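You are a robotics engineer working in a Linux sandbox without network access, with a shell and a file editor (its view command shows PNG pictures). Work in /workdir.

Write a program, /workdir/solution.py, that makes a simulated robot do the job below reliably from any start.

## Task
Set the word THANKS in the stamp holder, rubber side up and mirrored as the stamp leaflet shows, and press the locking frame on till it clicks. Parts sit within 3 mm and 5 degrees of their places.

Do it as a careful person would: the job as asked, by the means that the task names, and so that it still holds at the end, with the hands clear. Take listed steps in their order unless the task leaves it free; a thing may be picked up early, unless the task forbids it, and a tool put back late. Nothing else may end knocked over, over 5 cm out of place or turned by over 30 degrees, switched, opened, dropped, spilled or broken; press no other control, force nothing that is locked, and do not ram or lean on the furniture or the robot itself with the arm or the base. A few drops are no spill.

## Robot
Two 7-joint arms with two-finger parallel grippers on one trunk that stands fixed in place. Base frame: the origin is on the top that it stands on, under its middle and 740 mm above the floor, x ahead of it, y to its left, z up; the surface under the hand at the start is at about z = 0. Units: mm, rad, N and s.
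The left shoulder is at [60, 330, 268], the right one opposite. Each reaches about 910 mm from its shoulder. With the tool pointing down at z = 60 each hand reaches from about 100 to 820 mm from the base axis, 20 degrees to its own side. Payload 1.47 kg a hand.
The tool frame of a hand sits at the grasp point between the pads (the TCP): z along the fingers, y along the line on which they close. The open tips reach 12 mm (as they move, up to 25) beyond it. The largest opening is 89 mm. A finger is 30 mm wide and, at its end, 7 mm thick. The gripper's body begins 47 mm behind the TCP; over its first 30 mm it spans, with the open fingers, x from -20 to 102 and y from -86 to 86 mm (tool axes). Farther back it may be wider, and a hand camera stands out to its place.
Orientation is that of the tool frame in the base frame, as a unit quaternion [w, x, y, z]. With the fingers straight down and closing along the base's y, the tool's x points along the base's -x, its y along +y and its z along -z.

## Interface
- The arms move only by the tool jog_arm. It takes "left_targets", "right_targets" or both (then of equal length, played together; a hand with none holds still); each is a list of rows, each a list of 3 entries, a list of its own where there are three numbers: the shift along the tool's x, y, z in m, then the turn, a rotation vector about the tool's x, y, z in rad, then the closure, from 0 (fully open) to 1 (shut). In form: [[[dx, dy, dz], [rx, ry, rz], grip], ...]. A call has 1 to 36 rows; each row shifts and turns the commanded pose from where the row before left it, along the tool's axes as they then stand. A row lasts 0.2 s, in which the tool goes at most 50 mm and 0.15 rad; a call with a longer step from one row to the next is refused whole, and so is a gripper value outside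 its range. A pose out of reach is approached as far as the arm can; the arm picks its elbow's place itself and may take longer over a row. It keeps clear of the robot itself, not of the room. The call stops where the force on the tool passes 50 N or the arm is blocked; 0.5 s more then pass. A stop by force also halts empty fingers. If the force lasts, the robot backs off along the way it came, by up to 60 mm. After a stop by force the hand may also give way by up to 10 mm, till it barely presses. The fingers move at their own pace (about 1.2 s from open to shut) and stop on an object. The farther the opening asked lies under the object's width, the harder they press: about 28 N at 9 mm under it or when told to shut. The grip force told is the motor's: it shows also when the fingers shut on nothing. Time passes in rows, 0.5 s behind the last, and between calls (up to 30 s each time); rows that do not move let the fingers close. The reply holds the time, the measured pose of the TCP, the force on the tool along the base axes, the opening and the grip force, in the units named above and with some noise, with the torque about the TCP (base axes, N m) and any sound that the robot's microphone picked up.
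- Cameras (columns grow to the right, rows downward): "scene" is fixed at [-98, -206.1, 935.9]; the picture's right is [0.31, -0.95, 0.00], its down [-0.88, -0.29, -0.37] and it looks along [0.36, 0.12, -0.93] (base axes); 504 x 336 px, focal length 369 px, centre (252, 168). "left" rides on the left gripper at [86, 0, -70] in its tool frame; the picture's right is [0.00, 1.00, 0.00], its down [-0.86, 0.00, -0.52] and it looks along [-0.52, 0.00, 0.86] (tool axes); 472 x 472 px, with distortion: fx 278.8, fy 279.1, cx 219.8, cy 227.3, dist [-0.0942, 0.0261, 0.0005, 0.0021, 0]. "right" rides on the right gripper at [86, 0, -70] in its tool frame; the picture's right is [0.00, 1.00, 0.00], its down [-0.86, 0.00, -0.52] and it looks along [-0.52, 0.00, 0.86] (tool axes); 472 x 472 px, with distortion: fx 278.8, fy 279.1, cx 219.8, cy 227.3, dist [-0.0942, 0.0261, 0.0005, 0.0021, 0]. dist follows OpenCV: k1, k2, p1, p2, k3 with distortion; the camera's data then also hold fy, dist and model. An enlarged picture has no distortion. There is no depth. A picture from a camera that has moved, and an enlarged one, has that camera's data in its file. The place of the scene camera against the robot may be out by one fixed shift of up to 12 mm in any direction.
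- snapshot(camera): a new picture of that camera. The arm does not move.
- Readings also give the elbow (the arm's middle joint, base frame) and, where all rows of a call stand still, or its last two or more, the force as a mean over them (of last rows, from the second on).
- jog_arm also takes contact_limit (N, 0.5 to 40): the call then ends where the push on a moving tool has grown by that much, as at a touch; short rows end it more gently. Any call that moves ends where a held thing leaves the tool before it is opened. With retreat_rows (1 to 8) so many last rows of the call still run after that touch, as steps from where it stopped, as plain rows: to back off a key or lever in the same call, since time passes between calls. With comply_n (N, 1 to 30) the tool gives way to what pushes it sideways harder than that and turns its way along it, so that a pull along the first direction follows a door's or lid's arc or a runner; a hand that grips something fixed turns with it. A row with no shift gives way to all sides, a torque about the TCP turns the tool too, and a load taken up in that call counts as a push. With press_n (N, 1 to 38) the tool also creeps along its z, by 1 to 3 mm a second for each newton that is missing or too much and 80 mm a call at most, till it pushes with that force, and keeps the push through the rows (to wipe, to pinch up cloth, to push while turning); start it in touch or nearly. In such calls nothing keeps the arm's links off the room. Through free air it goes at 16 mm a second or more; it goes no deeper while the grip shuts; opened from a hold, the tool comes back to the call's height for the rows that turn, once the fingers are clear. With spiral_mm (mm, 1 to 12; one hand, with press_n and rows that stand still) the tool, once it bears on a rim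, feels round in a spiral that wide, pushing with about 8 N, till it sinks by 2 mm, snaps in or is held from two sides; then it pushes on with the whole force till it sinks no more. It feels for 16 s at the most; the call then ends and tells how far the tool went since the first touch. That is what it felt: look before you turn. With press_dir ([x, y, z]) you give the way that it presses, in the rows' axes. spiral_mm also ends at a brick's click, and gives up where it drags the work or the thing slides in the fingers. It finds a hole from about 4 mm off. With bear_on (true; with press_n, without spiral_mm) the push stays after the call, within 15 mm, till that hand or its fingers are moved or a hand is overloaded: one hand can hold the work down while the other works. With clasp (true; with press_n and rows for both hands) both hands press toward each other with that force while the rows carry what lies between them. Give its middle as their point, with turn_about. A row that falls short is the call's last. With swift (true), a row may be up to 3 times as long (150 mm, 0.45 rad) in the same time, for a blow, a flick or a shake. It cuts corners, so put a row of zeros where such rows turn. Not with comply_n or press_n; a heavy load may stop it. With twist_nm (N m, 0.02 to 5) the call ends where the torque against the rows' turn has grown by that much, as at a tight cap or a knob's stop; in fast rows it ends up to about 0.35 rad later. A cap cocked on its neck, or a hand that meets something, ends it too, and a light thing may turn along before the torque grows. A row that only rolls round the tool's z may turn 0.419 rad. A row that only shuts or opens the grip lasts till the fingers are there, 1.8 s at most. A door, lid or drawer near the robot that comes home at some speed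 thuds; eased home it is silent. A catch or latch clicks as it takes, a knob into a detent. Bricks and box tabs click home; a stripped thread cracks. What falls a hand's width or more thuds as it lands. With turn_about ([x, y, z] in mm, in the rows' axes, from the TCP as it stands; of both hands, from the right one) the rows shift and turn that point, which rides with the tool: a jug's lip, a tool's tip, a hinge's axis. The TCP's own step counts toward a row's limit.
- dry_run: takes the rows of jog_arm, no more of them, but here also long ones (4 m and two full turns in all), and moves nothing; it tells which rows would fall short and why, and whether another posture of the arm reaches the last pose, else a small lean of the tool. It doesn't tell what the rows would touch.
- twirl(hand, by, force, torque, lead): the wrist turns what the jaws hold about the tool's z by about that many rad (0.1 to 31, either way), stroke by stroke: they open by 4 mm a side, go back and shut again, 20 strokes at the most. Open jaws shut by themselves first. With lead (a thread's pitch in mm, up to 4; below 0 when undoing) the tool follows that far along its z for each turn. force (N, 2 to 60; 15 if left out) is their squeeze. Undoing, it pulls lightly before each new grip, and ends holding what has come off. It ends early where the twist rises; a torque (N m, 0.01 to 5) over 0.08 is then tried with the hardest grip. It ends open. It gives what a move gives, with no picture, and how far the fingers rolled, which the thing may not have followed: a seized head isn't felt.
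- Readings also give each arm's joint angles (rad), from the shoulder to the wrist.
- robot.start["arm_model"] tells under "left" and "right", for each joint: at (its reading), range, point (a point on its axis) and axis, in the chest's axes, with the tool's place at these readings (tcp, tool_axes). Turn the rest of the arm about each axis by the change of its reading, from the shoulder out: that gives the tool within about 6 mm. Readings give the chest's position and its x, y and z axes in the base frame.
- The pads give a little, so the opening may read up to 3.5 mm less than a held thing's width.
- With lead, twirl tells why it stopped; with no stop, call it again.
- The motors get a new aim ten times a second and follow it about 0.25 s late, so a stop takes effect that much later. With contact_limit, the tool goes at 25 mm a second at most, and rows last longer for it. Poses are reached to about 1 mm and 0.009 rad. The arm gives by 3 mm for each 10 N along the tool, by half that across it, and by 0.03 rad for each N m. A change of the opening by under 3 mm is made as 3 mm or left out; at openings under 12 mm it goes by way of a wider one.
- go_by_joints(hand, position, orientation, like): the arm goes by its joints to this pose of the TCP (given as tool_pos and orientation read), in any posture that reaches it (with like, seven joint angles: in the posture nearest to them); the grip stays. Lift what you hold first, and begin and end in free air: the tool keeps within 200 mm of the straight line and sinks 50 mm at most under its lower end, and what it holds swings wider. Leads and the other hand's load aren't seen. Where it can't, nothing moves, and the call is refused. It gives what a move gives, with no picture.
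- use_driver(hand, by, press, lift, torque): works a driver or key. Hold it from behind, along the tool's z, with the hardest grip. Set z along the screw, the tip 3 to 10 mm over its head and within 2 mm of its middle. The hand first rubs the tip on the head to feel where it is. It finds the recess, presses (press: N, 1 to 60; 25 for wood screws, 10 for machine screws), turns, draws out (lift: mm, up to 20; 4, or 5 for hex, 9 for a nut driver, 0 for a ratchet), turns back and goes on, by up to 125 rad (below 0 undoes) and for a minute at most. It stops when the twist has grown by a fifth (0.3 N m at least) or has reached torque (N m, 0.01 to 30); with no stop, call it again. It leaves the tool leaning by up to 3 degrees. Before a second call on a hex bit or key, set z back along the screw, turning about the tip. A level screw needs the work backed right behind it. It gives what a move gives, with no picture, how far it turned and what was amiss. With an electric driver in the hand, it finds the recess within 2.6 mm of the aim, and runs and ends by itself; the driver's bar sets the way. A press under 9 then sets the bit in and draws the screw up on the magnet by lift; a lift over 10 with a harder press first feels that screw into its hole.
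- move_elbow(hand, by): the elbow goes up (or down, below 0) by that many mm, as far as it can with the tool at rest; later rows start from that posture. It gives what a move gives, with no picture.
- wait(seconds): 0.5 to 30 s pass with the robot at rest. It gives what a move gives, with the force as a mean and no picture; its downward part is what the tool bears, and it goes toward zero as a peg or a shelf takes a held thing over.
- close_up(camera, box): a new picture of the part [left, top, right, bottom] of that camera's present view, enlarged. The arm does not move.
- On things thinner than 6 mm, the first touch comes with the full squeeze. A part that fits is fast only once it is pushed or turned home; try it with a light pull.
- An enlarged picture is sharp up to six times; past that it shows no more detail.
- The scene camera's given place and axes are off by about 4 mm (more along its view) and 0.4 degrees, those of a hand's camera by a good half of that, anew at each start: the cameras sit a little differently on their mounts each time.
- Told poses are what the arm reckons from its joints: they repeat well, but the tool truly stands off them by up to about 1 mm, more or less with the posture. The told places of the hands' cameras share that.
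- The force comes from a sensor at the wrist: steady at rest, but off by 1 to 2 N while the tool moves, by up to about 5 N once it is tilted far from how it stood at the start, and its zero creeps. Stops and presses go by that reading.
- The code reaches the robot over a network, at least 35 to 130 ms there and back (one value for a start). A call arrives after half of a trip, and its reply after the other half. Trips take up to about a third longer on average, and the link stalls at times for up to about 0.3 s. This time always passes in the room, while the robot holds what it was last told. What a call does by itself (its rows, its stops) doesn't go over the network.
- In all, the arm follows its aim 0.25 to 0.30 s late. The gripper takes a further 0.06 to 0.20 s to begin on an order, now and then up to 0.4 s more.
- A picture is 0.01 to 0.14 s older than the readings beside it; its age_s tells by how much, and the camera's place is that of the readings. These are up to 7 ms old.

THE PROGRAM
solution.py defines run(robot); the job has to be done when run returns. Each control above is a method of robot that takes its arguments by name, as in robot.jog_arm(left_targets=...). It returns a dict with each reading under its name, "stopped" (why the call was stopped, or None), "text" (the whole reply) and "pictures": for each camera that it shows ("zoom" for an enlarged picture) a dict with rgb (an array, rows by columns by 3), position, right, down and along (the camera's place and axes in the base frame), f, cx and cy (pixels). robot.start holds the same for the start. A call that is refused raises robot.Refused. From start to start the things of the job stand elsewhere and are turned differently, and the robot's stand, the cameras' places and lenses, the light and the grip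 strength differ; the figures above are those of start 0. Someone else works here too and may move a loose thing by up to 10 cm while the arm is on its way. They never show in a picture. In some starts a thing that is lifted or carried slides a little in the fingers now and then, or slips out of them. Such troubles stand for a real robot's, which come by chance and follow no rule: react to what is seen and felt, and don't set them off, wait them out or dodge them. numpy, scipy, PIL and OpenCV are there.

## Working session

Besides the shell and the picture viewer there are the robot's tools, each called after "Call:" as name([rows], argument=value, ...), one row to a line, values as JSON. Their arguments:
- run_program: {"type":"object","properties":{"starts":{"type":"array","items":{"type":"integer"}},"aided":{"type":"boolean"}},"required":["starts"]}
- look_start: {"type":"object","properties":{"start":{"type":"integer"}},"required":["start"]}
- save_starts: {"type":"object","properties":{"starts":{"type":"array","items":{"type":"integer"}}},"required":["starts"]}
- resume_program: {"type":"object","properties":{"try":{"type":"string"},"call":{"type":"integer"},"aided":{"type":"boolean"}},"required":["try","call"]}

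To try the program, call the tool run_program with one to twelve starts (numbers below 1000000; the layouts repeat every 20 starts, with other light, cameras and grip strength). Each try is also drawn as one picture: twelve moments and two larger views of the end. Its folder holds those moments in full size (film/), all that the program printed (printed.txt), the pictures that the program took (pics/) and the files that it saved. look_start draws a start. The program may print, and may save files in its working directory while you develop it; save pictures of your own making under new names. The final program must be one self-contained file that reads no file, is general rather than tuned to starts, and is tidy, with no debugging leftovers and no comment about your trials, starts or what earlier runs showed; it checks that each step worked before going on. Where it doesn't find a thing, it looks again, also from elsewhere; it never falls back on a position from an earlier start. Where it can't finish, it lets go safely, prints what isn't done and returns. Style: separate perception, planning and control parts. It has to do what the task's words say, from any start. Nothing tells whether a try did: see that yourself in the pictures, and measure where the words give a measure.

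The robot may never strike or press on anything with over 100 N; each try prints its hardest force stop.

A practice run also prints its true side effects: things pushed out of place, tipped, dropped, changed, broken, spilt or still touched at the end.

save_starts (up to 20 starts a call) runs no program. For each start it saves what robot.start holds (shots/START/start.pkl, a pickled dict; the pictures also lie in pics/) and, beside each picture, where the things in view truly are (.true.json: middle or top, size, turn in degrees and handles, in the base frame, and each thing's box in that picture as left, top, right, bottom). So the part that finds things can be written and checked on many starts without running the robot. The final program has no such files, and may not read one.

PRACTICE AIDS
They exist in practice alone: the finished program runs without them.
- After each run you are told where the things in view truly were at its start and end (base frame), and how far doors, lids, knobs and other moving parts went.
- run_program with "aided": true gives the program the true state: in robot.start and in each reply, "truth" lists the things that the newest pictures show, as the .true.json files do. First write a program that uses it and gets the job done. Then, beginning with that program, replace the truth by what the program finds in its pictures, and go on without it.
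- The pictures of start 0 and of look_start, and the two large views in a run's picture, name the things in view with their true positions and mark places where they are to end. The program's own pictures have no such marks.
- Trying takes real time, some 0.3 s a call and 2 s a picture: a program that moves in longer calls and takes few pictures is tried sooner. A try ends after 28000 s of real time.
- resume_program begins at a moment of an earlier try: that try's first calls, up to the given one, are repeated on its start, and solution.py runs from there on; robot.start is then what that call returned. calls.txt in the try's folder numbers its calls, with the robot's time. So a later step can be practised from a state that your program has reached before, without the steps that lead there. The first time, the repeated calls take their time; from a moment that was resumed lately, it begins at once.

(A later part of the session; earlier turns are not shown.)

```bash
cd /workdir/dev; cat src/p5_plan.py
```

```text
# ======================================================================================
# Planning
# ======================================================================================

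DOWN = np.diag([1.0, -1.0, -1.0])
WIDEST, FINGER_HALF_WIDTH, FINGER_LENGTH = 89.0, 15.0, 37.0
WORKER, HELPER = 'right', 'left'
PRESS_OPENING = 25.0
CARRY_HEIGHTS = (105.0, 125.0, 160.0, 210.0, 280.0, 360.0)
# Places in free air by which an arm may go, with y counted toward its own side.
HUBS = ((260, -40, 200), (250, 140, 220), (250, 260, 330), (270, 420, 230), (170, 560, 300))
# By how much the fingers open wider than a part, and what that costs.
SPARE_OPENINGS = ((14, 0), (9, 8))
MEETING_PLACE = np.array([345.0, 0.0, 330.0])
STEEPEST_HOOK = 35 * DEG
# The cost of a place from which a peg has to be moved once more before it gets any further.
AWKWARD_PLACE = 60.0


def tool_axes(azimuth, tilt=0.0):
    """Fingers down, the camera's side toward an azimuth; a tilt lifts the camera."""
    return turn(Z * azimuth) @ DOWN @ turn(Y * tilt)


def lean_and_azimuth(axes):
    """A tool's orientation as a turn about the vertical followed by a lean away from it."""
    lean = unit(np.cross(-Z, axes[:, 2])) * angle_between(-Z, axes[:, 2])
    return lean, heading(turn(-lean) @ axes[:, 0])


def finger_reach(opening):
    return float(np.interp(opening, (38, 46, 67, WIDEST), (25, 23.2, 19.5, 12)))


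def finger_boxes(opening):
    tip, half, wide = finger_reach(opening), opening / 2, FINGER_HALF_WIDTH
    steps = ((7, 0, 8), (13, 8, FINGER_LENGTH), (24, FINGER_LENGTH, 62))
    return [Box((-wide, side * half, tip - near), (wide, side * (half + thick), tip - far))
            for side in (-1, 1) for thick, near, far in steps]


def finger_shade(tool, opening):
    """The room next to shut fingers, where their edges and those of a held part cannot be told apart."""
    return [Box((-FINGER_HALF_WIDTH, side * (opening / 2 - 2.3), -10), (FINGER_HALF_WIDTH, side * (opening / 2 + 5), 24), tool)
            for side in (-1, 1)]


class ArmModel:
    """An arm's joints and the room that its hand takes."""

    SPARE_ANGLE = 0.2

    def __init__(self, model, chest, mount):
        self.zero, self.range = np.array(model['at']), np.array(model['range'])
        self.points, self.axes = apply(chest, model['point']), np.array(model['axis']) @ chest[:3, :3].T
        self.tool = chest @ pose(np.transpose(model['tool_axes']), model['tcp'])
        self.shoulder = self.points[0]
        self.mount = mount
        self.body = [Box((-24, -64, -100), (27, 64, -45)), Box((-42, -52, -290), (42, 52, -100)),
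                     Box((-66, -30, -125), (-36, 30, -83)), Box((20, -22, -105), (mount[0, 3], 22, -72)),
                     Box((-18, -18, -30), (18, 18, 5), mount)]

    def forward(self, joints):
        """The tool's pose, and a point on each joint's axis with that axis."""
        rotation, shift, points, axes = np.eye(3), np.zeros(3), [], []
        for angle, point, axis in zip(joints - self.zero, self.points, self.axes):
            points.append(rotation @ point + shift)
            axes.append(rotation @ axis)
            rotation = rotation @ turn(axis * angle)
            shift = points[-1] - rotation @ point
        return pose(rotation, shift) @ self.tool, np.array(points), np.array(axes)

    def solve(self, target, joints, elbow_lean=0.0):
        """Joint angles for a tool pose, reached from the given ones; or None."""
        joints = np.array(joints, float)
        for _ in range(25):
            tool, points, axes = self.forward(joints)
            miss = np.r_[(target[:3, 3] - tool[:3, 3]) / 300, turn_vector(target[:3, :3] @ tool[:3, :3].T),
                         0.15 * (elbow_lean - joints[2])]
            slope = np.vstack([np.cross(axes, tool[:3, 3] - points).T / 300, axes.T, 0.15 * np.eye(7)[2]])
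            step = np.linalg.solve(slope.T @ slope + 1e-3 * np.eye(7), slope.T @ miss)
            joints += step / max(1.0, np.abs(step).max() / 0.6)
            if np.abs(miss[:6]).max() < 0.01 and np.abs(step).max() < 0.05:
                return joints
        return None

    def strain(self, joints):
        """0 for an easy posture, rising toward a joint's end or a straight wrist, and infinite beyond."""
        if joints is None:
            return np.inf
        spare = min((joints - self.range[:, 0]).min(), (self.range[:, 1] - joints).min(), joints[5])
        return np.inf if spare < self.SPARE_ANGLE else max(0.0, 0.6 - spare)

    def posture(self, target):
        seed = self.zero.copy()
        seed[0] += self.axes[0, 2] * (heading(target[:3, 3] - self.shoulder) - heading(self.tool[:3, 3] - self.shoulder))
        tool, _, axes = self.forward(seed)
        seed[6] += axes[6, 2] * wrap(lean_and_azimuth(target[:3, :3])[1] - lean_and_azimuth(tool[:3, :3])[1])
        joints = self.solve(target, seed)
        if joints is not None:
            joints[6] = wrap(joints[6])
        return joints

    @functools.lru_cache(maxsize=None)
    def skin(self, opening):
        """Points on the hand, and for each by how many grades it needs more room than a fingertip."""
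        fingers = np.vstack([box.skin(3 if box.pose[2, 3] > -15 else 7) for box in finger_boxes(opening)])
        body = np.vstack([box.skin(13) for box in self.body])
        return np.vstack([fingers, body]), np.repeat((0, 2), (len(fingers), len(body)))

    def limbs(self, joints):
        """Points around the elbow, the forearm and the wrist."""
        points = self.forward(joints)[1]
        middles = np.vstack([points[2], np.linspace(points[3], points[4], 7), points[6]])
        return (middles[:, None] + 60 * unit(np.array(list(itertools.product((-1, 0, 1), repeat=3))))).reshape(-1, 3)


class Relief:
    """The height of the obstacles over the table, swollen by each of several margins (its grades).

    The arms also keep away from the wall on the right and from the shelf over the table's far side.
    """

    SHELF_FRONT, SHELF_UNDERSIDE = 415, 555
    MARGINS = (1.5, 3, 5, 7.5, 10, 13)
    CORNER, SIZE = np.array([-100, -650]), np.array([800, 1300])

    def __init__(self, boxes, columns):
        heights = np.zeros(self.SIZE[::-1], np.float32)
        outlines = [(corners[:, 2].max(), corners[:, :2]) for corners in (box.corners() for box in boxes)]
        circle = np.array([turn(Z * angle)[:2, 0] for angle in np.arange(24) * np.pi / 12])
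        outlines += [(top, middle[:2] + radius * circle) for middle, radius, top in columns]
        for top, outline in sorted(outlines, key=lambda pair: pair[0]):
            cv2.fillConvexPoly(heights, cv2.convexHull(np.int32(np.round(16 * (outline - self.CORNER)))), top, shift=4)
        self.wall, self.layers, swollen = -590, [], 0
        for margin in self.MARGINS:
            size = 2 * (int(margin) - swollen) + 1
            heights, swollen = cv2.dilate(heights, cv2.getStructuringElement(cv2.MORPH_ELLIPSE, (size, size))), int(margin)
            self.layers.append(heights + margin)
        self.layers = np.array(self.layers)

    def clear(self, points, grades):
        if (points[:, 1] < self.wall).any() or ((points[:, 0] > self.SHELF_FRONT) & (points[:, 2] > self.SHELF_UNDERSIDE)).any():
            return False
        cells = np.clip(np.rint(points[:, :2] - self.CORNER).astype(int), 0, self.SIZE - 1)
        return bool((points[:, 2] >= self.layers[grades, cells[:, 1], cells[:, 0]]).all())

    def crowding(self, points, extra_grades):
        """0 where the points have ample room, more where they have little, and infinite where they have none."""
        for grade, cost in enumerate((np.inf, 18.0, 10.0, 4.0)):
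            if not self.clear(points, grade + extra_grades):
                return cost
        return 0.0


def cheapest_first(options, extra_cost):
    """Go through (cost, option) pairs by their cost plus an extra one, which is worked out only when needed."""
    heap = [(cost, index, False) for index, (cost, _) in enumerate(options)]
    heapq.heapify(heap)
    while heap:
        cost, index, complete = heapq.heappop(heap)
        if complete:
            yield options[index][1]
        elif np.isfinite(extra := extra_cost(options[index][1])):
            heapq.heappush(heap, (cost + extra, index, True))


@dataclass
class Grasp:
    """A way to take a part: the tool's pose in the part's frame, the width gripped and the opening before."""
    hand: str
    tool: np.ndarray
    width: float
    opening: float


def settled(peg):
    """Where a peg comes to rest when it is let go in this pose."""
    lean = angle_between(peg[:3, 2], Z)
    if lean > 30 * DEG:
        return peg
    return resting(turn(unit(np.cross(peg[:3, 2], Z)) * lean) @ peg[:3, :3], peg[:3, 3], lowest_of(peg))


def flat_frame(point, yaw, over):
    """The frame lying on the mat under a point, face up or turned over."""
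    at = level_pose(*point[:2], MAT_TOP, yaw)
    return shifted(at, -Z * FRAME_TAB) @ FRAME_OVER if over else at


def squared(part_in_tool):
    """A part's pose in the tool once the fingers have shut on it and pushed it square and to their middle."""
    axes = part_in_tool[:3, :3]
    across = axes[:, np.abs(axes[1]).argmax()]
    across = across * np.sign(across[1])
    pads = pose(at=(0, 0, 20))
    result = pads @ pose(turn(unit(np.cross(across, Y)) * angle_between(across, Y))) @ inverse(pads) @ part_in_tool
    return shifted(result, -Y * middle_of(result)[1])


# Ways for the fingers to close on a peg, as tool axes in its frame: on its broad sides, its narrow sides or its ends.
BROAD_SIDES, NARROW_SIDES, ENDS = (0, 1), (2, 3), (4, 5)
PEG_HOLDS = [tool_axes(spin * DEG) for spin in (180, 0, 90, 270)] + [turn(X * roll * DEG) @ DOWN for roll in (90, -90)]


@functools.lru_cache(maxsize=None)
def peg_grips(hold, pitch):
    """The places for fingers that come to a peg from one direction, as (cost, tool pose, width).

    The pitch is in degrees about the line on which they close. The cost grows as the pads cover less of the peg.
    """
    axes = PEG_HOLDS[hold] @ turn(Y * pitch * DEG)
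    flat = np.abs(axes[:, 1]) < 0.5

    def face(half, low, high):
        ticks = [np.arange(a + 0.5, b) if spans else [0] for spans, a, b in zip(flat, (-half[0], -half[1], low), (*half, high))]
        return (np.array(list(itertools.product(*ticks))) - PEG_MIDDLE * flat) @ axes

    foot, body = face(PEG_FOOT, 0, PEG_SHOULDER), face(PEG_BODY, PEG_SHOULDER, PEG_BODY_TOP)
    letter = face(PEG_LETTER, PEG_PAD_TOP, PEG_HEIGHT)
    grips = []
    for across, depth in itertools.product(np.arange(-22.5, 23, 3), np.arange(-11, 11, 2)):
        def covered(points, margin=0.0):
            return ((np.abs(points[:, 0] - across) < FINGER_HALF_WIDTH + margin) & (points[:, 2] < depth + margin)).sum()

        if hold in ENDS:
            width, area = PEG_HEIGHT, 0.7 * covered(letter)
        elif hold in NARROW_SIDES:
            width, area = 2 * PEG_BODY[0], covered(foot) + covered(body)
        elif covered(foot, 3.0):
            width, area = 2 * PEG_FOOT[1], 0.6 * covered(foot)
        else:
            width, area = 2 * PEG_BODY[1], covered(body)
        if area >= 50:
            at = PEG_MIDDLE + axes @ (across, 0, depth - finger_reach(width))
            grips.append((3000 / min(area, 320) + 0.1 * abs(across), pose(axes, at), width))
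    return grips


class Planner:
    """Chooses grasps, places to set a peg down, and ways through the air."""

    BEYOND_VIEW = [Box((-100, 470, 0), (700, 650, 130)), Box((450, -650, 0), (700, -450, 110))]

    def __init__(self, scene, models):
        self.scene, self.models = scene, models
        self.columns = [(np.zeros(2), 36, 1000)] + [(model.shoulder, 52, 330) for model in models.values()]
        self.ruled_out = collections.defaultdict(list)
        self.laid_at = []
        self.arm_costs = {}

    def relief(self, without=(), slimmed=0):
        columns = [(middle, radius - slimmed, top) for middle, radius, top in self.columns]
        return Relief(self.BEYOND_VIEW + self.scene.solids(without), columns)

    def rule_out(self, hand, tool, distance, degrees):
        """Offer no more poses that are this near to one that failed."""
        self.ruled_out[hand].append((tool, distance, degrees))

    def is_ruled_out(self, hand, tool):
        return any(is_near(tool, *failed) for failed in self.ruled_out[hand])

    def hand_cost(self, hand, tool, opening, relief):
        points, grades = self.models[hand].skin(round(opening))
        return relief.crowding(apply(tool, points), grades)

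    def arm_cost(self, hand, tool, relief):
        """What it costs the arm to hold its tool in a pose; poses that are much alike share one answer."""
        key = (hand, *np.round(tool[:3, :3].ravel() * 12), *np.round(tool[:3, 3] / 25))
        if key not in self.arm_costs:
            model = self.models[hand]
            joints = model.posture(tool)
            strain = model.strain(joints)
            self.arm_costs[key] = 30 * strain if np.isfinite(strain) and relief.clear(model.limbs(joints), -1) else np.inf
        return self.arm_costs[key]

    def pose_cost(self, hand, tool, opening, relief):
        cost = np.inf if self.is_ruled_out(hand, tool) else self.hand_cost(hand, tool, opening, relief)
        return cost if cost == np.inf else cost + self.arm_cost(hand, tool, relief)

    def best_grasps(self, options, part, relief, own_cost=lambda grasp: 0.0):
        """Of (cost, grasp) pairs, go through those for which the hand has room, the best first."""
        def extra_cost(grasp):
            cost = own_cost(grasp)
            return cost if cost == np.inf else cost + self.pose_cost(grasp.hand, part @ grasp.tool, grasp.opening, relief)

        return (grasp for grasp in cheapest_first(options, extra_cost) if not self.is_ruled_out(grasp.hand, part @ grasp.tool))

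    def peg_grasps(self, letter, due):
        """Purposes and grasps for a loose peg, from those that finish it to those that only get it further."""
        peg = self.scene.loose[letter]
        if due and stands(peg):
            yield 'insert', self.grasps_for_pocket(letter, peg)
        for hand in (WORKER, HELPER):
            yield 'stand', self.grasps_for_moving(hand, letter, peg, upright=True)
            yield 'lay', self.grasps_for_moving(hand, letter, peg, upright=False)

    def grasps_for_pocket(self, letter, peg):
        """Grasps with which a standing peg goes straight into its pocket, the best first.

        The fingers close across the row, and the camera looks at the pocket from the row's empty side.
        """
        options = [(cost + 0.4 * abs(pitch) + tight, Grasp(WORKER, tool, width, width + spare))
                   for hold in self.pocket_holds(letter) for pitch in range(-15, 26, 5)
                   for cost, tool, width in peg_grips(hold, pitch) for spare, tight in SPARE_OPENINGS
                   if width == 2 * PEG_BODY[1] and cost < 30]

        def own_cost(grasp):
            seen = self.foot_seen(grasp.tool)
            return 25 * (1 - seen) if seen >= 0.55 and self.room_in_row(letter, grasp.tool) >= 2.2 else np.inf

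        yield from self.best_grasps(options, peg, self.relief([letter]), own_cost)

    def foot_seen(self, tool):
        """How much of a held peg's foot the camera sees past the fingers; it is what the peg is aimed by."""
        side = np.sign(tool[0, 0]) * PEG_FOOT[0]
        edge = apply(inverse(tool), np.linspace((side, PEG_FOOT[1], 0), (side, PEG_FOOT[1], PEG_SHOULDER), 12))
        edge[:, 1] = np.abs(edge[:, 1])
        eye = self.models[WORKER].mount[:3, 3] * (1, 0, 1)
        return 1 - np.any([box.hides(edge, eye) for box in finger_boxes(2 * PEG_BODY[1])], axis=0).mean()

    def room_in_row(self, letter, tool):
        """The least gap from the fingers to the holder and the seated pegs, with the held peg in its pocket."""
        at = self.seated_pose(letter, tool) @ tool
        points, grades = self.models[WORKER].skin(round(2 * PEG_BODY[1]))
        points = apply(at, points[grades == 0])
        others = [self.scene.holder @ seat(other) for other in self.scene.seated]
        boxes = HOLDER.solids(self.scene.holder) + [PEG.solids(other)[1] for other in others]
        return min(box.distance(points).min() for box in boxes)

    @staticmethod
    def pocket_holds(letter):
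        return BROAD_SIDES if letter in SAME_UPSIDE_DOWN else BROAD_SIDES[:1]

    def seated_pose(self, letter, tool):
        """A peg's pose in its pocket; one that reads the same upside down goes in the way that suits the grasp."""
        at = self.scene.holder @ seat(letter)
        return at @ HALF_TURN if letter in SAME_UPSIDE_DOWN and tool[0, 0] > 0 else at

    def grasps_for_moving(self, hand, letter, peg, upright):
        """Grasps with which a peg can be moved to a free place, to stand or else to lie there, the best first."""
        relief, spots, options = self.relief([letter]), self.free_spots(letter), []
        points, grades = self.models[hand].skin(30)
        for hold, pitch in itertools.product(range(len(PEG_HOLDS)), range(-180, 180, 5)):
            axes = PEG_HOLDS[hold] @ turn(Y * pitch * DEG)
            rest = self.rest_for(axes, upright)
            turned = [peg[:3, :3] @ axes, rest @ axes]
            leans = [angle_between(option[:, 2], -Z) for option in turned]
            if max(abs(option[2, 1]) for option in turned) > 0.55 or max(leans) > 76 * DEG:
                continue
            sags = [(points @ option[2] - np.take(Relief.MARGINS, grades + 1)).min() for option in turned]
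            ends = (shifted(peg, -Z * lowest_of(peg)), resting(rest, np.zeros(3), 0.0))
            effort = 12 * np.square(leans).sum() + 30 * abs(turned[0][2, 1])
            for cost, tool, width in peg_grips(hold, pitch):
                if min(at[2] @ tool[:, 3] + sag for at, sag in zip(ends, sags)) > 0:
                    options += [(cost + effort + tight, Grasp(hand, tool, width, width + spare))
                                for spare, tight in SPARE_OPENINGS]
        misses = collections.Counter()
        for grasp in self.best_grasps(options, peg, relief):
            kind = tuple(np.round(grasp.tool[:3, :3].ravel(), 2))
            if misses[kind] < 2 and next(self.places(letter, grasp, upright, relief, spots), None) is not None:
                yield grasp
            else:
                misses[kind] += 1

    @staticmethod
    def rest_for(axes, upright):
        """How a peg that is held with these tool axes is let go, with the tool leaning least and no finger under it.

        An upright peg may be let go on an edge of its foot, from where it settles by itself.
        """
        if upright:
            lean = lean_and_azimuth(axes)[0]
            return turn(-unit(lean) * np.clip(np.linalg.norm(lean) - 30 * DEG, 0, 18 * DEG))
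        rests = [lying @ turn(Z * roll) for lying in (ON_SIDE, ON_SHOULDER) for roll in (0, np.pi)]
        return min(rests, key=lambda rest: rest[2] @ axes[:, 2] + 3 * abs(rest[2] @ axes[:, 1]))

    def free_spots(self, letter):
        """Flat places with nothing near and well apart from each other, as (cost, point)."""
        grid = np.stack(np.meshgrid(np.arange(130, 460, 12), np.arange(-372, 375, 12), [0.0]), -1).reshape(-1, 3)
        levels = [self.scene.levels_under(grid + 24 * (turn(Z * a) @ X)) for a in np.arange(8) * np.pi / 4]
        grid[:, 2] = np.max(levels, axis=0)
        others = self.scene.solids([letter, BOARD]) + BOARD.solids(self.scene.board)[1:]
        free = np.min([box.distance(grid + 14 * Z) for box in others]
                      + [np.linalg.norm(grid[:, :2] - middle[:2], axis=1) - radius - 64
                         for middle, radius, _ in self.columns], axis=0)
        costs = 0.4 * np.maximum(0, 60 - free) + 0.04 * np.linalg.norm(grid[:, :2] - (270, -40), axis=1)
        for other, at in self.scene.loose.items():
            if other != letter and not stands(at):
                costs += 0.2 * np.maximum(0, 150 - np.linalg.norm(grid - middle_of(at), axis=1))
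        costs[(np.ptp(levels, axis=0) > 0.5) | (grid[:, 2] > MAT_TOP + 1) | (free < 34)] = np.inf
        spots = []
        while np.isfinite(costs.min()):
            spots.append((costs.min(), grid[costs.argmin()]))
            costs[np.linalg.norm(grid - spots[-1][1], axis=1) < 50] = np.inf
        return spots

    def places(self, letter, grasp, upright, relief=None, spots=None):
        """Poses in which a held peg can be let go and is then easy to take again, the best first."""
        relief, spots = relief or self.relief([letter]), spots or self.free_spots(letter)
        rest = resting(self.rest_for(grasp.tool[:3, :3], upright), np.zeros(3), 0.0)
        options = [(cost, level_pose(*point, yaw) @ rest) for cost, point in spots for yaw in np.arange(0, 360, 20) * DEG
                   if grasp.hand == WORKER or point[1] > 0]
        if upright:
            retakes = [inverse(rest) @ settled(rest) @ pose(PEG_HOLDS[hold], PEG_HOLDS[hold] @ (4.5, 0, -48))
                       for hold in self.pocket_holds(letter)]
        else:
            options = [(cost, at) for cost, at in options if not any(is_near(at, other, 40, 30) for other in self.laid_at)]
            retakes = []
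            for pitch in (-55, 60):
                axes = min((PEG_HOLDS[hold] @ turn(Y * pitch * DEG) for hold in BROAD_SIDES + NARROW_SIDES),
                           key=lambda option: rest[2, :3] @ option[:, 2])
                retakes.append(pose(axes, 26 * Z + 6 * rest[2, :3] - 25 * axes[:, 2]))

        def extra_cost(at):
            cost = self.pose_cost(grasp.hand, at @ grasp.tool, grasp.width + 10, relief)
            if cost == np.inf:
                return cost
            return cost + min(AWKWARD_PLACE, *(self.pose_cost(WORKER, at @ tool, 34, relief) for tool in retakes))

        return (at for at in cheapest_first(options, extra_cost) if not self.is_ruled_out(grasp.hand, at @ grasp.tool))

    def frame_grasps(self, frame):
        """Purposes and grasps for the frame, from those that finish it to those that only get it further."""
        if lies_flat(frame) and frame[2, 2] < 0:
            yield 'flip', self.grasps_for_frame(HELPER, frame)
            yield 'flip', self.grasps_for_frame(WORKER, frame)
        else:
            yield 'insert' if lies_flat(frame) else 'lay', self.grasps_for_frame(WORKER, frame)
        yield 'drag', self.hooks_for_frame(frame)

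    def grasps_for_frame(self, hand, frame):
        """Grasps across the frame's long sides, at best with the camera toward the end that goes over the last letter."""
        top, width = inverse(frame) @ face_up(frame), 2 * FRAME_HALF[1]
        spin = 0 if frame[:3, 0] @ self.scene.holder[:3, 0] < 0 else np.pi
        options = [(0.4 * abs(along) + tight + 20 * turned + 6 * short,
                    Grasp(hand, top @ pose(tool_axes(spin + turned), (along, 0, FRAME_TAB + short + finger_reach(width))),
                          width, width + spare))
                   for along in range(-48, 49, 12) for spare, tight in SPARE_OPENINGS
                   for turned in (0, np.pi) for short in (0.3, 2.2)]
        if abs(frame[2, 1]) < np.sin(20 * DEG):
            yield from self.best_grasps(options, frame, self.relief([FRAME]))

    def hooks_for_frame(self, frame):
        """Places for shut fingertips in the frame's window, from where they can drag it away from what it touches."""
        top, relief = face_up(frame), self.relief([FRAME])
        roll = np.arctan2(top[2, 1], top[2, 2])
        axes = top[:3, :3] @ turn(X * (np.clip(roll, -STEEPEST_HOOK, STEEPEST_HOOK) - roll))
        for depth, along, spin in itertools.product((6.5, 4, 2.5), (0, 12, -12), (0, np.pi)):
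            tips = apply(top, (along, 0, FRAME_HEIGHT - depth))
            tool = pose(axes @ tool_axes(spin), tips + axes[:, 2] * finger_reach(0))
            if not self.is_ruled_out(WORKER, tool) and np.isfinite(self.pose_cost(WORKER, shifted(tool, Z), 0, relief)):
                yield Grasp(WORKER, inverse(frame) @ tool, 0, 0)

    def drag(self, frame, tool):
        """Poses for a tool hooked into the frame that draw it flat, a short way toward the side with more room."""
        middle, yaw = apply(frame, FRAME_MIDDLE), heading(frame[:3, 0])
        ends = [shifted(flat_frame(middle, yaw, frame[2, 2] < 0), turn(Z * yaw) @ (0, side * 30, 0)) for side in (-1, 1)]
        rails = BOARD.solids(self.scene.board)[1:]

        def room(end):
            points = apply(end, FRAME_SKIN)
            return min(box.distance(points).min() for box in self.scene.solids([FRAME, BOARD]) + rails)

        end = max(ends, key=room)
        aside = unit((end[:3, 3] - middle) * (1, 1, 0))
        downhill = frame[:3, 1] * np.sign(frame[:3, 1] @ aside)
        tips = apply(face_up(end), ((inverse(frame) @ tool)[0, 3], 0, FRAME_HEIGHT - (6.5 if end[2, 2] > 0 else 4)))
        slid = shifted(tool, 12 * unit(aside + downhill))
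        upright = pose(tool_axes(lean_and_azimuth(tool[:3, :3])[1]), tips + Z * finger_reach(0))
        return line(tool, slid, 4) + line(slid, upright, 4)

    def frame_places(self, former, over):
        """Places on the mat where the frame can lie free, face up or turned over, the nearest to its former pose first."""
        scene = self.scene
        relief, skin = self.relief([FRAME]), Box((-92, -45, MAT_TOP + 8), (92, 45, MAT_TOP + 8.1)).skin(6)
        yaw = heading(scene.holder[:3, 0]) + np.pi * (former[:3, 0] @ scene.holder[:3, 0] < 0)
        spots = [apply(scene.board, (x, y, 0)) for x in range(-105, 106, 15) for y in range(-90, 91, 10)]
        for spot in sorted(spots, key=lambda spot: np.linalg.norm(spot - former[:3, 3])):
            if relief.clear(apply(level_pose(*spot[:2], 0, yaw), skin), 0):
                yield flat_frame(spot, yaw, over)
                yield flat_frame(spot, yaw + np.pi, over)

    def meeting(self, giver, frame_in_tool):
        """The poses of two hands that face each other in the air, the second one about to take the frame from the first."""
        across = -np.sign(self.models[giver].shoulder[1]) * Y
        giving = pose(np.stack([Z, np.cross(across, Z), across], 1), MEETING_PLACE - 25 * across)
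        middle = apply(frame_in_tool, FRAME_MIDDLE)
        aside = 48 * (1 if middle[0] > 0 else -1)
        return giving, giving @ pose(turn(X * np.pi), (aside, middle[1], middle[2] + finger_reach(2 * FRAME_HALF[1]) - 6))

    def swing_is_free(self, hand, start, end, points, relief):
        """Whether an arm can go straight by its joints from one posture to another, with these points on its hand."""
        model = self.models[hand]
        return all(relief.clear(apply(model.forward(joints)[0], points), -1) and relief.clear(model.limbs(joints), 0)
                   for joints in np.linspace(start, end, 2 + int(np.abs(end - start).max() / 0.04)))

    def route(self, hand, tool, joints, goal, opening, load, declined):
        """The shortest way to a pose over a goal, as a list of (pose, joints); or None.

        The first pose lies straight over the tool; from there the arm swings by its joints,
        but not between postures like those for which the robot has declined to.
        """
        model, relief = self.models[hand], self.relief(slimmed=12)
        points, outward = np.vstack([model.skin(round(opening))[0], load]), np.sign(model.shoulder[1])
        relief.wall = min(relief.wall, model.limbs(joints)[:, 1].min() - 10)  # an elbow may leave from where it is
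        stops = []

        def add(at, posture):
            if posture is None or not self.swing_is_free(hand, posture, posture, points, relief):
                return []
            stops.append((at, posture))
            return [len(stops) - 1]

        def above(at):
            return [lifted_to(at, height) for height in sorted({max(at[2, 3], height) for height in CARRY_HEIGHTS})]

        @functools.cache
        def is_free(a, b):
            swing = stops[a][1], stops[b][1]
            is_new = all(np.abs(np.subtract(swing, other)).max() > 0.25 for other in declined)
            return is_new and self.swing_is_free(hand, *swing, points, relief)

        def length(path):
            """A swing that rolls the wrist while it bends it counts for more."""
            turns = np.abs(np.diff([stops[stop][1] for stop in path], axis=0))
            heights = stops[path[0]][0][2, 3] + stops[path[-1]][0][2, 3]
            return (0.5 + turns.max(1) + 0.5 * turns[:, 4] * turns[:, 6]).sum() + 0.005 * heights

        starts = [stop for at in above(tool) for stop in add(at, model.solve(at, joints, joints[2]))]
        ends = [stop for at in above(goal) if np.isfinite(model.strain(end := model.posture(at))) for stop in add(at, end)]
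        hubs = []
        for x, y, z in HUBS * bool(ends):
            for roll in (joints[6], stops[ends[0]][1][6]):
                posture = np.r_[model.posture(pose(tool_axes(-outward), (x, outward * y, z)))[:6], roll]
                hubs += add(model.forward(posture)[0], posture)
        for count in range(3):
            paths = [(start, *via, end) for start in starts for via in itertools.permutations(hubs, count) for end in ends]
            for path in sorted(paths, key=length):
                if all(map(is_free, path, path[1:])):
                    return [stops[stop] for stop in path]
        return None


ROW_SHIFT, ROW_TURN = 36.0, 0.125


def line(start, end, step=ROW_SHIFT):
    """Poses from a start to an end, in steps that fit a row each."""
    distance, angle = gap(start, end)
    count = int(np.ceil(max(distance / step, angle / ROW_TURN) - 1e-6))
    return [blend(start, end, (index + 1) / count) for index in range(count)]


def lifted_to(at, height):
    return shifted(at, Z * max(0.0, height - at[2, 3]))
```

```bash
cd /workdir/dev; cat src/p6_control.py; sed -n 1,300p src/p7_job.py
```

```text
# ======================================================================================
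# Control
# ======================================================================================

class Mishap(Exception):
    """A step did not work out; the job takes stock and tries again."""


class Refusal(Mishap):
    """The robot would not carry out a call."""


class Link:
    """The robot, with its latest readings."""

    def __init__(self, robot):
        self.robot = robot
        self.readings = dict(robot.start)
        self.clicks = 0

    def call(self, control, **arguments):
        try:
            reply = getattr(self.robot, control)(**arguments)
        except self.robot.Refused as refusal:
            raise Refusal(f'{control} was refused: {refusal}') from refusal
        self.readings.update(reply)
        self.clicks += bool(re.search(r'heard:.*(snap|click)', reply.get('text', '')))
        return reply


class Arm:
    """One arm with its gripper."""

    ROWS_PER_CALL = 36
    WIDEST_TURN = 40 * DEG  # larger turns are made by the joints, so that the wrist is not wound up

    def __init__(self, link, side):
        self.link, self.side = link, side
        self.closure = 0.0

    def reading(self, name):
        return self.link.readings[f'{self.side}_{name}']

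    @property
    def tool(self):
        w, x, y, z = self.reading('orientation')
        return pose(Rotation.from_quat((x, y, z, w)).as_matrix(), self.reading('tool_pos'))

    @property
    def opening(self):
        return self.reading('opening')

    @property
    def joints(self):
        return np.array(self.reading('joint angles'))

    def rows(self, poses):
        """Rows that lead through poses; each makes up for the rounding of the one before."""
        at, rows = self.tool, []
        for target in poses:
            step = inverse(at) @ target
            shift, spin = np.round(step[:3, 3], 1), np.round(turn_vector(step), 4)
            at = at @ pose(turn(spin), shift)
            rows.append([(shift / 1000).tolist(), spin.tolist(), self.closure])
        return rows

    def jog(self, rows, **options):
        reply = self.link.call('jog_arm', **{f'{self.side}_targets': rows}, **options)
        note('  jog', self.side[0], len(rows), options, self.tool[:3, 3], 'q', self.joints, 'F', self.reading('ft_force'), 'op', self.opening, reply['stopped'], extras(reply))  # DEV
        return reply

    def follow(self, poses, **options):
        """Go through poses; returns why the arm stopped on the way, or None."""
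        if poses and gap(self.tool, poses[-1])[1] > self.WIDEST_TURN:
            raise Mishap(f'the {self.side} wrist would have to turn too far')
        rows = self.rows(poses)
        for first in range(0, len(rows), self.ROWS_PER_CALL):
            if stopped := self.jog(rows[first:first + self.ROWS_PER_CALL], **options)['stopped']:
                return stopped
        return None

    def move(self, target, step=ROW_SHIFT, **options):
        return self.follow(line(self.tool, target, step), **options)

    def travel(self, target):
        """Move through free air, unless the tool is as good as there."""
        if not is_near(self.tool, target, 3, 1.5) and (stopped := self.move(target)):
            raise Mishap(f'the {self.side} arm was stopped on its way: {stopped}')

    def rise(self, height):
        """Go straight up; a stop because something has left the fingers doesn't end that."""
        target = shifted(self.tool, Z * height)
        if 'left the tool' in (self.move(target, 25) or ''):
            self.move(target, 25)

    def swing(self, target, joints):
        """Go by the joints to a pose, in the posture nearest to the given one; False if the robot declines."""
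        x, y, z, w = Rotation.from_matrix(target[:3, :3]).as_quat().tolist()
        try:
            reply = self.link.call('go_by_joints', hand=self.side, position=target[:3, 3].tolist(),
                                   orientation=[w, x, y, z], like=joints.tolist())
        except Refusal as refusal:
            note('  declined', refusal)  # DEV
            return False
        note('  swing', self.side[0], self.tool[:3, 3], 'q', self.joints, self.joints - joints, reply['stopped'], extras(reply))  # DEV
        if reply['stopped']:
            raise Mishap(f'the {self.side} arm was stopped on its way: {reply["stopped"]}')
        return True

    def dry_run(self, poses):
        return self.link.call('dry_run', **{f'{self.side}_targets': self.rows(poses)})['text']

    def reaches(self, poses):
        """Whether the arm can go straight through these poses from its present posture."""
        text = self.dry_run(poses)
        if 'fall short' in text: note('  dry', text[:260])  # DEV
        return 'fall short' not in text

    def has_posture_for(self, target):
        text = self.dry_run([target])
        return 'fall short' not in text or 'another posture' in text

    def set_opening(self, opening):
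        self.closure = round(float(np.clip(1 - opening / WIDEST, 0, 1)), 3)
        self.jog(self.rows([self.tool]))

    def rest(self):
        self.link.call('wait', seconds=0.5)


class Camera:
    """A hand's camera, with the corrections found for its mount and its colours."""

    SMALLEST_BOX = 72

    def __init__(self, arm, picture):
        self.arm = arm
        self.mount = inverse(arm.tool) @ View(picture).told
        self.focus = np.array([picture['f'], picture.get('fy', picture['f'])])
        self.centre = np.array([picture['cx'], picture['cy']])
        self.distortion = np.array(picture.get('dist', np.zeros(5)), float)
        self.size = picture['rgb'].shape[0]
        self.mount_fix, self.balance = None, np.ones(3)

    def tool_for(self, position, along, right):
        """The tool's pose with the camera at a position, looking along a direction."""
        along = unit(np.asarray(along, float))
        down = unit(np.cross(along, right))
        return pose(np.stack([np.cross(down, along), down, along], 1), position) @ inverse(self.mount)

    def tool_facing(self, point, axes, height):
        """The tool's pose with these axes from which a point shows clear of the fingers, so far below the camera."""
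        ray = axes @ self.mount[:3, :3] @ (0, -0.25, 1)
        return pose(axes, point + ray * height / ray[2] - axes @ self.mount[:3, 3])

    def look(self, point=None, half=0.0):
        """A view of all that the camera sees, or enlarged to so many mm around a point."""
        box = [0, 0, self.size, self.size]
        if point is not None:
            local = apply(inverse(self.arm.tool @ self.mount), point)
            flat = np.clip(local[:2] / max(local[2], 1.0), -1.2, 1.2)
            radius = flat @ flat
            middle = self.centre + self.focus * flat * (1 + self.distortion[0] * radius + self.distortion[1] * radius ** 2)
            reach = int(np.clip(half * self.focus[0] / max(local[2], 1.0), self.SMALLEST_BOX / 2, self.size / 2))
            middle = np.clip(middle.astype(int), reach, self.size - reach)
            box = [*(middle - reach).tolist(), *(middle + reach).tolist()]
        picture = self.arm.link.call('close_up', camera=self.arm.side, box=box)['pictures']['zoom']
        fingers = [finger.placed(self.arm.tool, 0.8) for finger in finger_boxes(self.arm.opening)]
        return View(picture, np.eye(4) if self.mount_fix is None else self.mount_fix, self.balance, fingers)


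# ======================================================================================
# The job
# ======================================================================================

class Hand:
    """An arm, its camera and what it holds."""

    def __init__(self, link, side):
        self.side = side
        self.arm = Arm(link, side)
        self.camera = Camera(self.arm, link.readings['pictures'][side])
        chest = pose(np.transpose(link.readings['chest axes']), link.readings['chest position'])
        self.model = ArmModel(link.readings['arm_model'][side], chest, self.camera.mount)
        self.outward = np.sign(self.model.shoulder[1])
        self.parked = False
        self.holding = self.purpose = self.taken_from = self.part_in_tool = self.part_in_camera = None

    @property
    def shape(self):
        return FRAME if self.holding is FRAME else PEG

    @property
    def part(self):
        return self.arm.tool @ self.part_in_tool

    def tool_for(self, part):
        return part @ inverse(self.part_in_tool)

    def grip(self, name, part, purpose):
        """Take note that the fingers have shut on a part in a pose."""
        self.holding, self.purpose, self.taken_from = name, purpose, part
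        self.part_in_tool, self.part_in_camera = squared(inverse(self.arm.tool) @ part), None

    def load(self):
        """Points on what the hand holds, in the tool's frame."""
        boxes = [] if self.holding is None else self.shape.solids(self.part_in_tool)
        return np.vstack([np.zeros((0, 3))] + [box.skin(8) for box in boxes])

    def feel(self):
        """Notice if the fingers have lost what they held."""
        self.arm.rest()
        if self.arm.opening < 12:
            self.holding = None


class Job:
    VIEWPOINTS = [((185, -70, 470), (385, -10, 0)), ((200, -220, 450), (385, -130, 0)),
                  ((200, 60, 400), (350, 140, 0)), ((270, -290, 400), (400, -260, 0)), ((280, 170, 300), (370, 300, 0))]
    SIDES = [((125, 31), (125, 15), (100, 10)), ((40, 0), (25, 12)), ((-45, 10), (-30, 0)), ((-130, 15), (-110, 5))]
    PARKING = {WORKER: pose(tool_axes(120 * DEG), (330, -450, 250)), HELPER: pose(tool_axes(0), (-110, 660, 330))}
    DITHER = [(0, 0), (0, 0), (0.5, 0), (-0.5, 0), (0, 0.5), (0, -0.5)]
    HOVER = 55.0
    STEPS_PER_PART = 30

    def __init__(self, robot):
        self.link = Link(robot)
        self.hands = {side: Hand(self.link, side) for side in (WORKER, HELPER)}
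        self.worker = self.hands[WORKER]
        self.scene = Scene()
        self.planner = Planner(self.scene, {side: hand.model for side, hand in self.hands.items()})
        self.moved_aside = set()
        self.word_checked = self.locked = False

    # ---- Moving about

    def park(self, hand):
        if not hand.parked and not self.go(hand, self.PARKING[hand.side]):
            raise Mishap(f'the {hand.side} arm found no way to its parking place')
        hand.parked = True

    def go(self, hand, goal, then=()):
        """Go up, across and down to a pose from which further ones are in reach; False if there is no such way."""
        arm = hand.arm
        if np.isinf(hand.model.strain(hand.model.posture(goal))) or not all(map(arm.has_posture_for, [*then, goal])):
            return False
        declined = []
        while len(declined) < 6:
            route = self.planner.route(hand.side, arm.tool, arm.joints, goal, arm.opening, hand.load(), declined)
            if route is None:
                break
            hand.parked = False
            arm.travel(route[0][0])
            if stop := next((stop for stop in route[1:] if not arm.swing(*stop)), None):
                declined.append((arm.joints, stop[1]))
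            elif arm.reaches([goal, *then]):
                arm.travel(goal)
                return True
            else:
                break
        note('no route', hand.side, goal[:3, 3], arm.joints); dump('route', vars(self.scene), hand.side, arm.tool, arm.joints, goal, arm.opening, hand.load())  # DEV
        return False

    def bring_in(self, hand):
        """Make room for a hand, and get its camera ready."""
        for other in self.hands.values():
            if other is not hand:
                self.park(other)
        if hand.camera.mount_fix is None and self.scene.holder is not None:
            self.calibrate(hand)

    def back_off(self):
        """Draw both hands back from the shelf, and raise the elbows."""
        for hand in self.hands.values():
            arm = hand.arm
            goal = lifted_to(shifted(arm.tool, X * min(0.0, 290 - arm.tool[0, 3])), 290)
            joints = hand.model.posture(goal)
            if joints is None or not arm.swing(goal, joints):
                arm.travel(goal)

    # ---- Looking

    def viewpoints(self):
        """Take the working hand from one viewpoint over the table to the next."""
        hand = self.worker
        self.bring_in(hand)
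        if hand.holding is None:
            hand.arm.set_opening(WIDEST)
        for position, point in self.VIEWPOINTS:
            if self.go(hand, hand.camera.tool_for(position, np.subtract(point, position), Y)):
                hand.arm.rest()
                yield hand.camera

    def survey(self):
        """Look anew for all that is not in a hand, from as many viewpoints as it takes."""
        scene = self.scene
        held = {hand.holding for hand in self.hands.values()}
        missing = {BOARD, LEAFLET, HOLDER, FRAME, *WORD} - scene.seated - held
        if self.worker.camera.mount_fix is not None and scene.leaflet is not None:
            missing -= {BOARD, LEAFLET}
        for camera in self.viewpoints():
            missing -= self.find_furniture(camera, missing)
            if missing & {BOARD, LEAFLET, HOLDER}:
                continue
            if camera.mount_fix is None:
                self.calibrate(self.worker)
                scene.leaflet = None
                return self.survey()
            missing -= self.find_pegs(camera, missing)
            note('survey', {k: middle_of(v).round() for k, v in scene.loose.items()}, scene.holder[:3, 3], len(missing))  # DEV
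            if not missing:
                break
        for letter in missing & set(scene.loose):
            del scene.loose[letter]
        if missing & {BOARD, LEAFLET, HOLDER}:
            raise Mishap('the board, the leaflet or the holder was not found')
        if FRAME in missing:
            self.seek_frame()

    def circle(self, hand, point, height):
        """Take a hand's camera to four sides of a point, one after the other."""
        hand.arm.set_opening(WIDEST)
        ahead = heading(point - hand.model.shoulder)
        for side in self.SIDES:
            turns = (tool_axes(ahead - hand.outward * azimuth * DEG, tilt * DEG) for azimuth, tilt in side)
            if any(self.go(hand, hand.camera.tool_facing(point, axes, height)) for axes in turns):
                hand.arm.rest()
                yield hand.camera

    def seek_frame(self):
        """Look from all sides for a frame that does not lie face up on the mat."""
        scene = self.scene
        scene.frame = None
        for along in (0, 180, -180) if self.worker.holding is None else ():
            centre = apply(scene.board, (along, 20, MAT_TOP))
            views = [camera.look() for camera in self.circle(self.worker, centre, 260)]
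            dump('fallen', [pack(view) for view in views], centre, vars(scene), self.link.readings.get('truth'))  # DEV
            if len(views) > 1 and (fit := find_fallen_frame(views, centre, scene)):
                scene.frame = fit.pose
                return

    def find_furniture(self, camera, wanted):
        """Look for the larger ones of the wanted things, and return those found."""
        scene, view, found = self.scene, camera.look(), set()
        if BOARD in wanted:
            if (board := find_board(view, (280, 0))) is None:
                return found
            scene.board = board
            camera.balance = camera.balance * white_balance(view, board)
            found.add(BOARD)
        if LEAFLET in wanted and (leaflet := find_leaflet(view, scene.board)) is not None:
            scene.leaflet = leaflet
            found.add(LEAFLET)
        if HOLDER in wanted:
            for guess in (scene.holder, find_bar(view, holder_pattern(scene.seated), HOLDER_HEIGHT, scene.board)):
                if guess is not None and self.refit_holder([camera.look(guess[:3, 3], 110)], guess, freedom=ROUGHLY_LEVEL):
                    found.add(HOLDER)
                    break
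        if FRAME in wanted:
            for guess in (scene.frame, find_bar(view, PATTERNS[FRAME], FRAME_HEIGHT, scene.board)):
                if guess is not None and self.refit_frame([camera.look(guess[:3, 3], 110)], guess, 0.8):
                    found.add(FRAME)
                    break
        return found

    def refit_holder(self, views, guess, blockers=(), freedom=NEAR_LEVEL):
        """Fit the holder near a guess, by its own edges or else by the heads of the full row; False if it is not there."""
        scene = self.scene
        guess = on_mat(guess)
        pegs = [box for letter in scene.seated for box in PEG.solids(guess @ seat(letter), 1.5)]
        options = [(HOLDER, [*blockers, *pegs, *scene.blockers([HOLDER, BOARD, *scene.seated])], 0.78, 60)]
        if len(scene.seated) == len(WORD):
            options.append((ROW, blockers, 0.62, 200))
        for shape, hiding, least_support, least_count in options:
            fit = track(views, shape, guess, hiding, freedom, least_support + 0.14)
            for view in views[:1 + (shape is ROW)]: snap(view, [(shape, fit.pose)], hiding)  # DEV
            note('holder', shape is ROW, fit.pose[:3, 3], turn_vector(fit.pose) / DEG, round(fit.support, 2), fit.count)  # DEV
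            if fit.support > least_support and fit.count > least_count:
                scene.holder = fit.pose
                return True
        return False

    def refit_frame(self, views, guess, least_support):
        """Fit the frame near a guess; False if it is not there."""
        scene, blockers = self.scene, self.scene.blockers([FRAME, BOARD])
        fit = track(views, FRAME, guess, blockers, ROUGHLY_LEVEL if lies_flat(guess) else ANY_WAY, least_support + 0.1)
        snap(views[0], [(FRAME, fit.pose)], blockers); note('frame', apply(fit.pose, FRAME_MIDDLE), fit.pose[:3, 2], round(fit.support, 2), fit.count, round(scene.frame_gap(fit.pose), 1))  # DEV
        if fit.support > least_support and fit.count > 200 and abs(scene.frame_gap(fit.pose)) < 3.5:
            scene.frame = fit.pose
        return scene.frame is fit.pose

    def find_pegs(self, camera, wanted):
        """Look for the wanted pegs, and return the letters of those found."""
        scene, found = self.scene, set()
        letters = [letter for letter in WORD if letter in wanted]
        tiles = [camera.look((x, y, 0), 135) for x in (130, 370) for y in (-300, -100, 100, 300) if letters]
        for tile in tiles:
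            tile.blockers += LEAFLET.solids(scene.leaflet)

        def on_table(points):
            return (points[:, 0] > 0) & (points[:, 0] < 560) & (np.abs(points[:, 1]) < 460)

        def unlikeliness(spot):
            """Wood looks much like some of the paints, so spots on the holder come last."""
            return HOLDER.solids(scene.holder)[0].distance(spot[1]) < 4, -spot[0]

        for letter in letters:
            spots = [spot for tile in tiles for spot in paint_spots(tile, letter, 22, on_table)]
            tried = []
            for _, point in sorted(spots, key=unlikeliness):
                if len(tried) < 12 and all(np.linalg.norm(point - other) > 20 for other in tried):
                    tried.append(point)
                    view = camera.look(point, 48)
                    dump('peg', pack(view), letter, point, vars(scene))  # DEV
                    if fit := find_peg(view, letter, point, scene):
                        scene.loose[letter] = fit.pose
                        found.add(letter)
                        break
        return found

    def calibrate(self, hand):
        """Find how a hand's camera truly sits on its mount, by looking at the holder from four sides."""
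        scene, camera, views, fits = self.scene, hand.camera, [], []
        top = apply(scene.holder, (0, 0, HOLDER_HEIGHT))
        for _ in self.circle(hand, top, 200):
            view = camera.look(top, 100)
            view.blockers += scene.blockers([HOLDER, BOARD])
            fit = track([view], HOLDER, scene.holder, freedom=ROUGHLY_LEVEL)
            note('calib', fit.pose[:3, 3], fit.support)  # DEV
            if fit.support > 0.7:
                views.append(view)
                fits.append(fit)
        if len(views) < 3:
            raise Mishap(f'the {hand.side} camera did not see the holder from enough sides')
        camera.mount_fix, holder = solve_mount(views, fits)
        note('mount', camera.mount_fix[:3, 3], turn_vector(camera.mount_fix) / DEG, holder[:3, 3])  # DEV
        scene.holder = on_mat(holder)
        camera.balance = camera.balance * white_balance(camera.look(), scene.board)

    # ---- Taking and setting down

    def hover(self, grasps, part):
        """Bring a hand over the first of some grasps that the arm can reach, and return that grasp."""
        for grasp in itertools.islice(grasps, 200):
            hand, tool = self.hands[grasp.hand], part @ grasp.tool
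            self.bring_in(hand)
            above = shifted(tool, Z * self.HOVER)
            if abs(hand.arm.opening - grasp.opening) > 3:
                hand.arm.set_opening(grasp.opening)
            near = is_near(hand.arm.tool, above, 25, 20)
            if near and hand.arm.reaches([above, tool]) and not hand.arm.move(above) or self.go(hand, above, then=[tool]):
                hand.arm.rest()
                return grasp
            note('  out of reach', grasp.hand, tool[:3, 3], tool[:3, 2])  # DEV
            self.planner.rule_out(grasp.hand, tool, 5, 3)
        return None

    def hover_for(self, choices, part):
        """Of (purpose, grasps) pairs, the first purpose for which a hand gets over the part, with that grasp."""
        return next(((purpose, grasp) for purpose, grasps in choices if (grasp := self.hover(grasps, part))), (None, None))

    def take(self, name, grasp, part, purpose):
        """Come down on a part from above, grip it and lift it."""
        hand, tool = self.hands[grasp.hand], part @ grasp.tool
        arm = hand.arm
        arm.travel(shifted(tool, Z * 42))
        if arm.move(tool, 5, contact_limit=5):
            self.planner.rule_out(grasp.hand, tool, 12, 9)
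            raise Mishap('the fingers met something on their way down')
```

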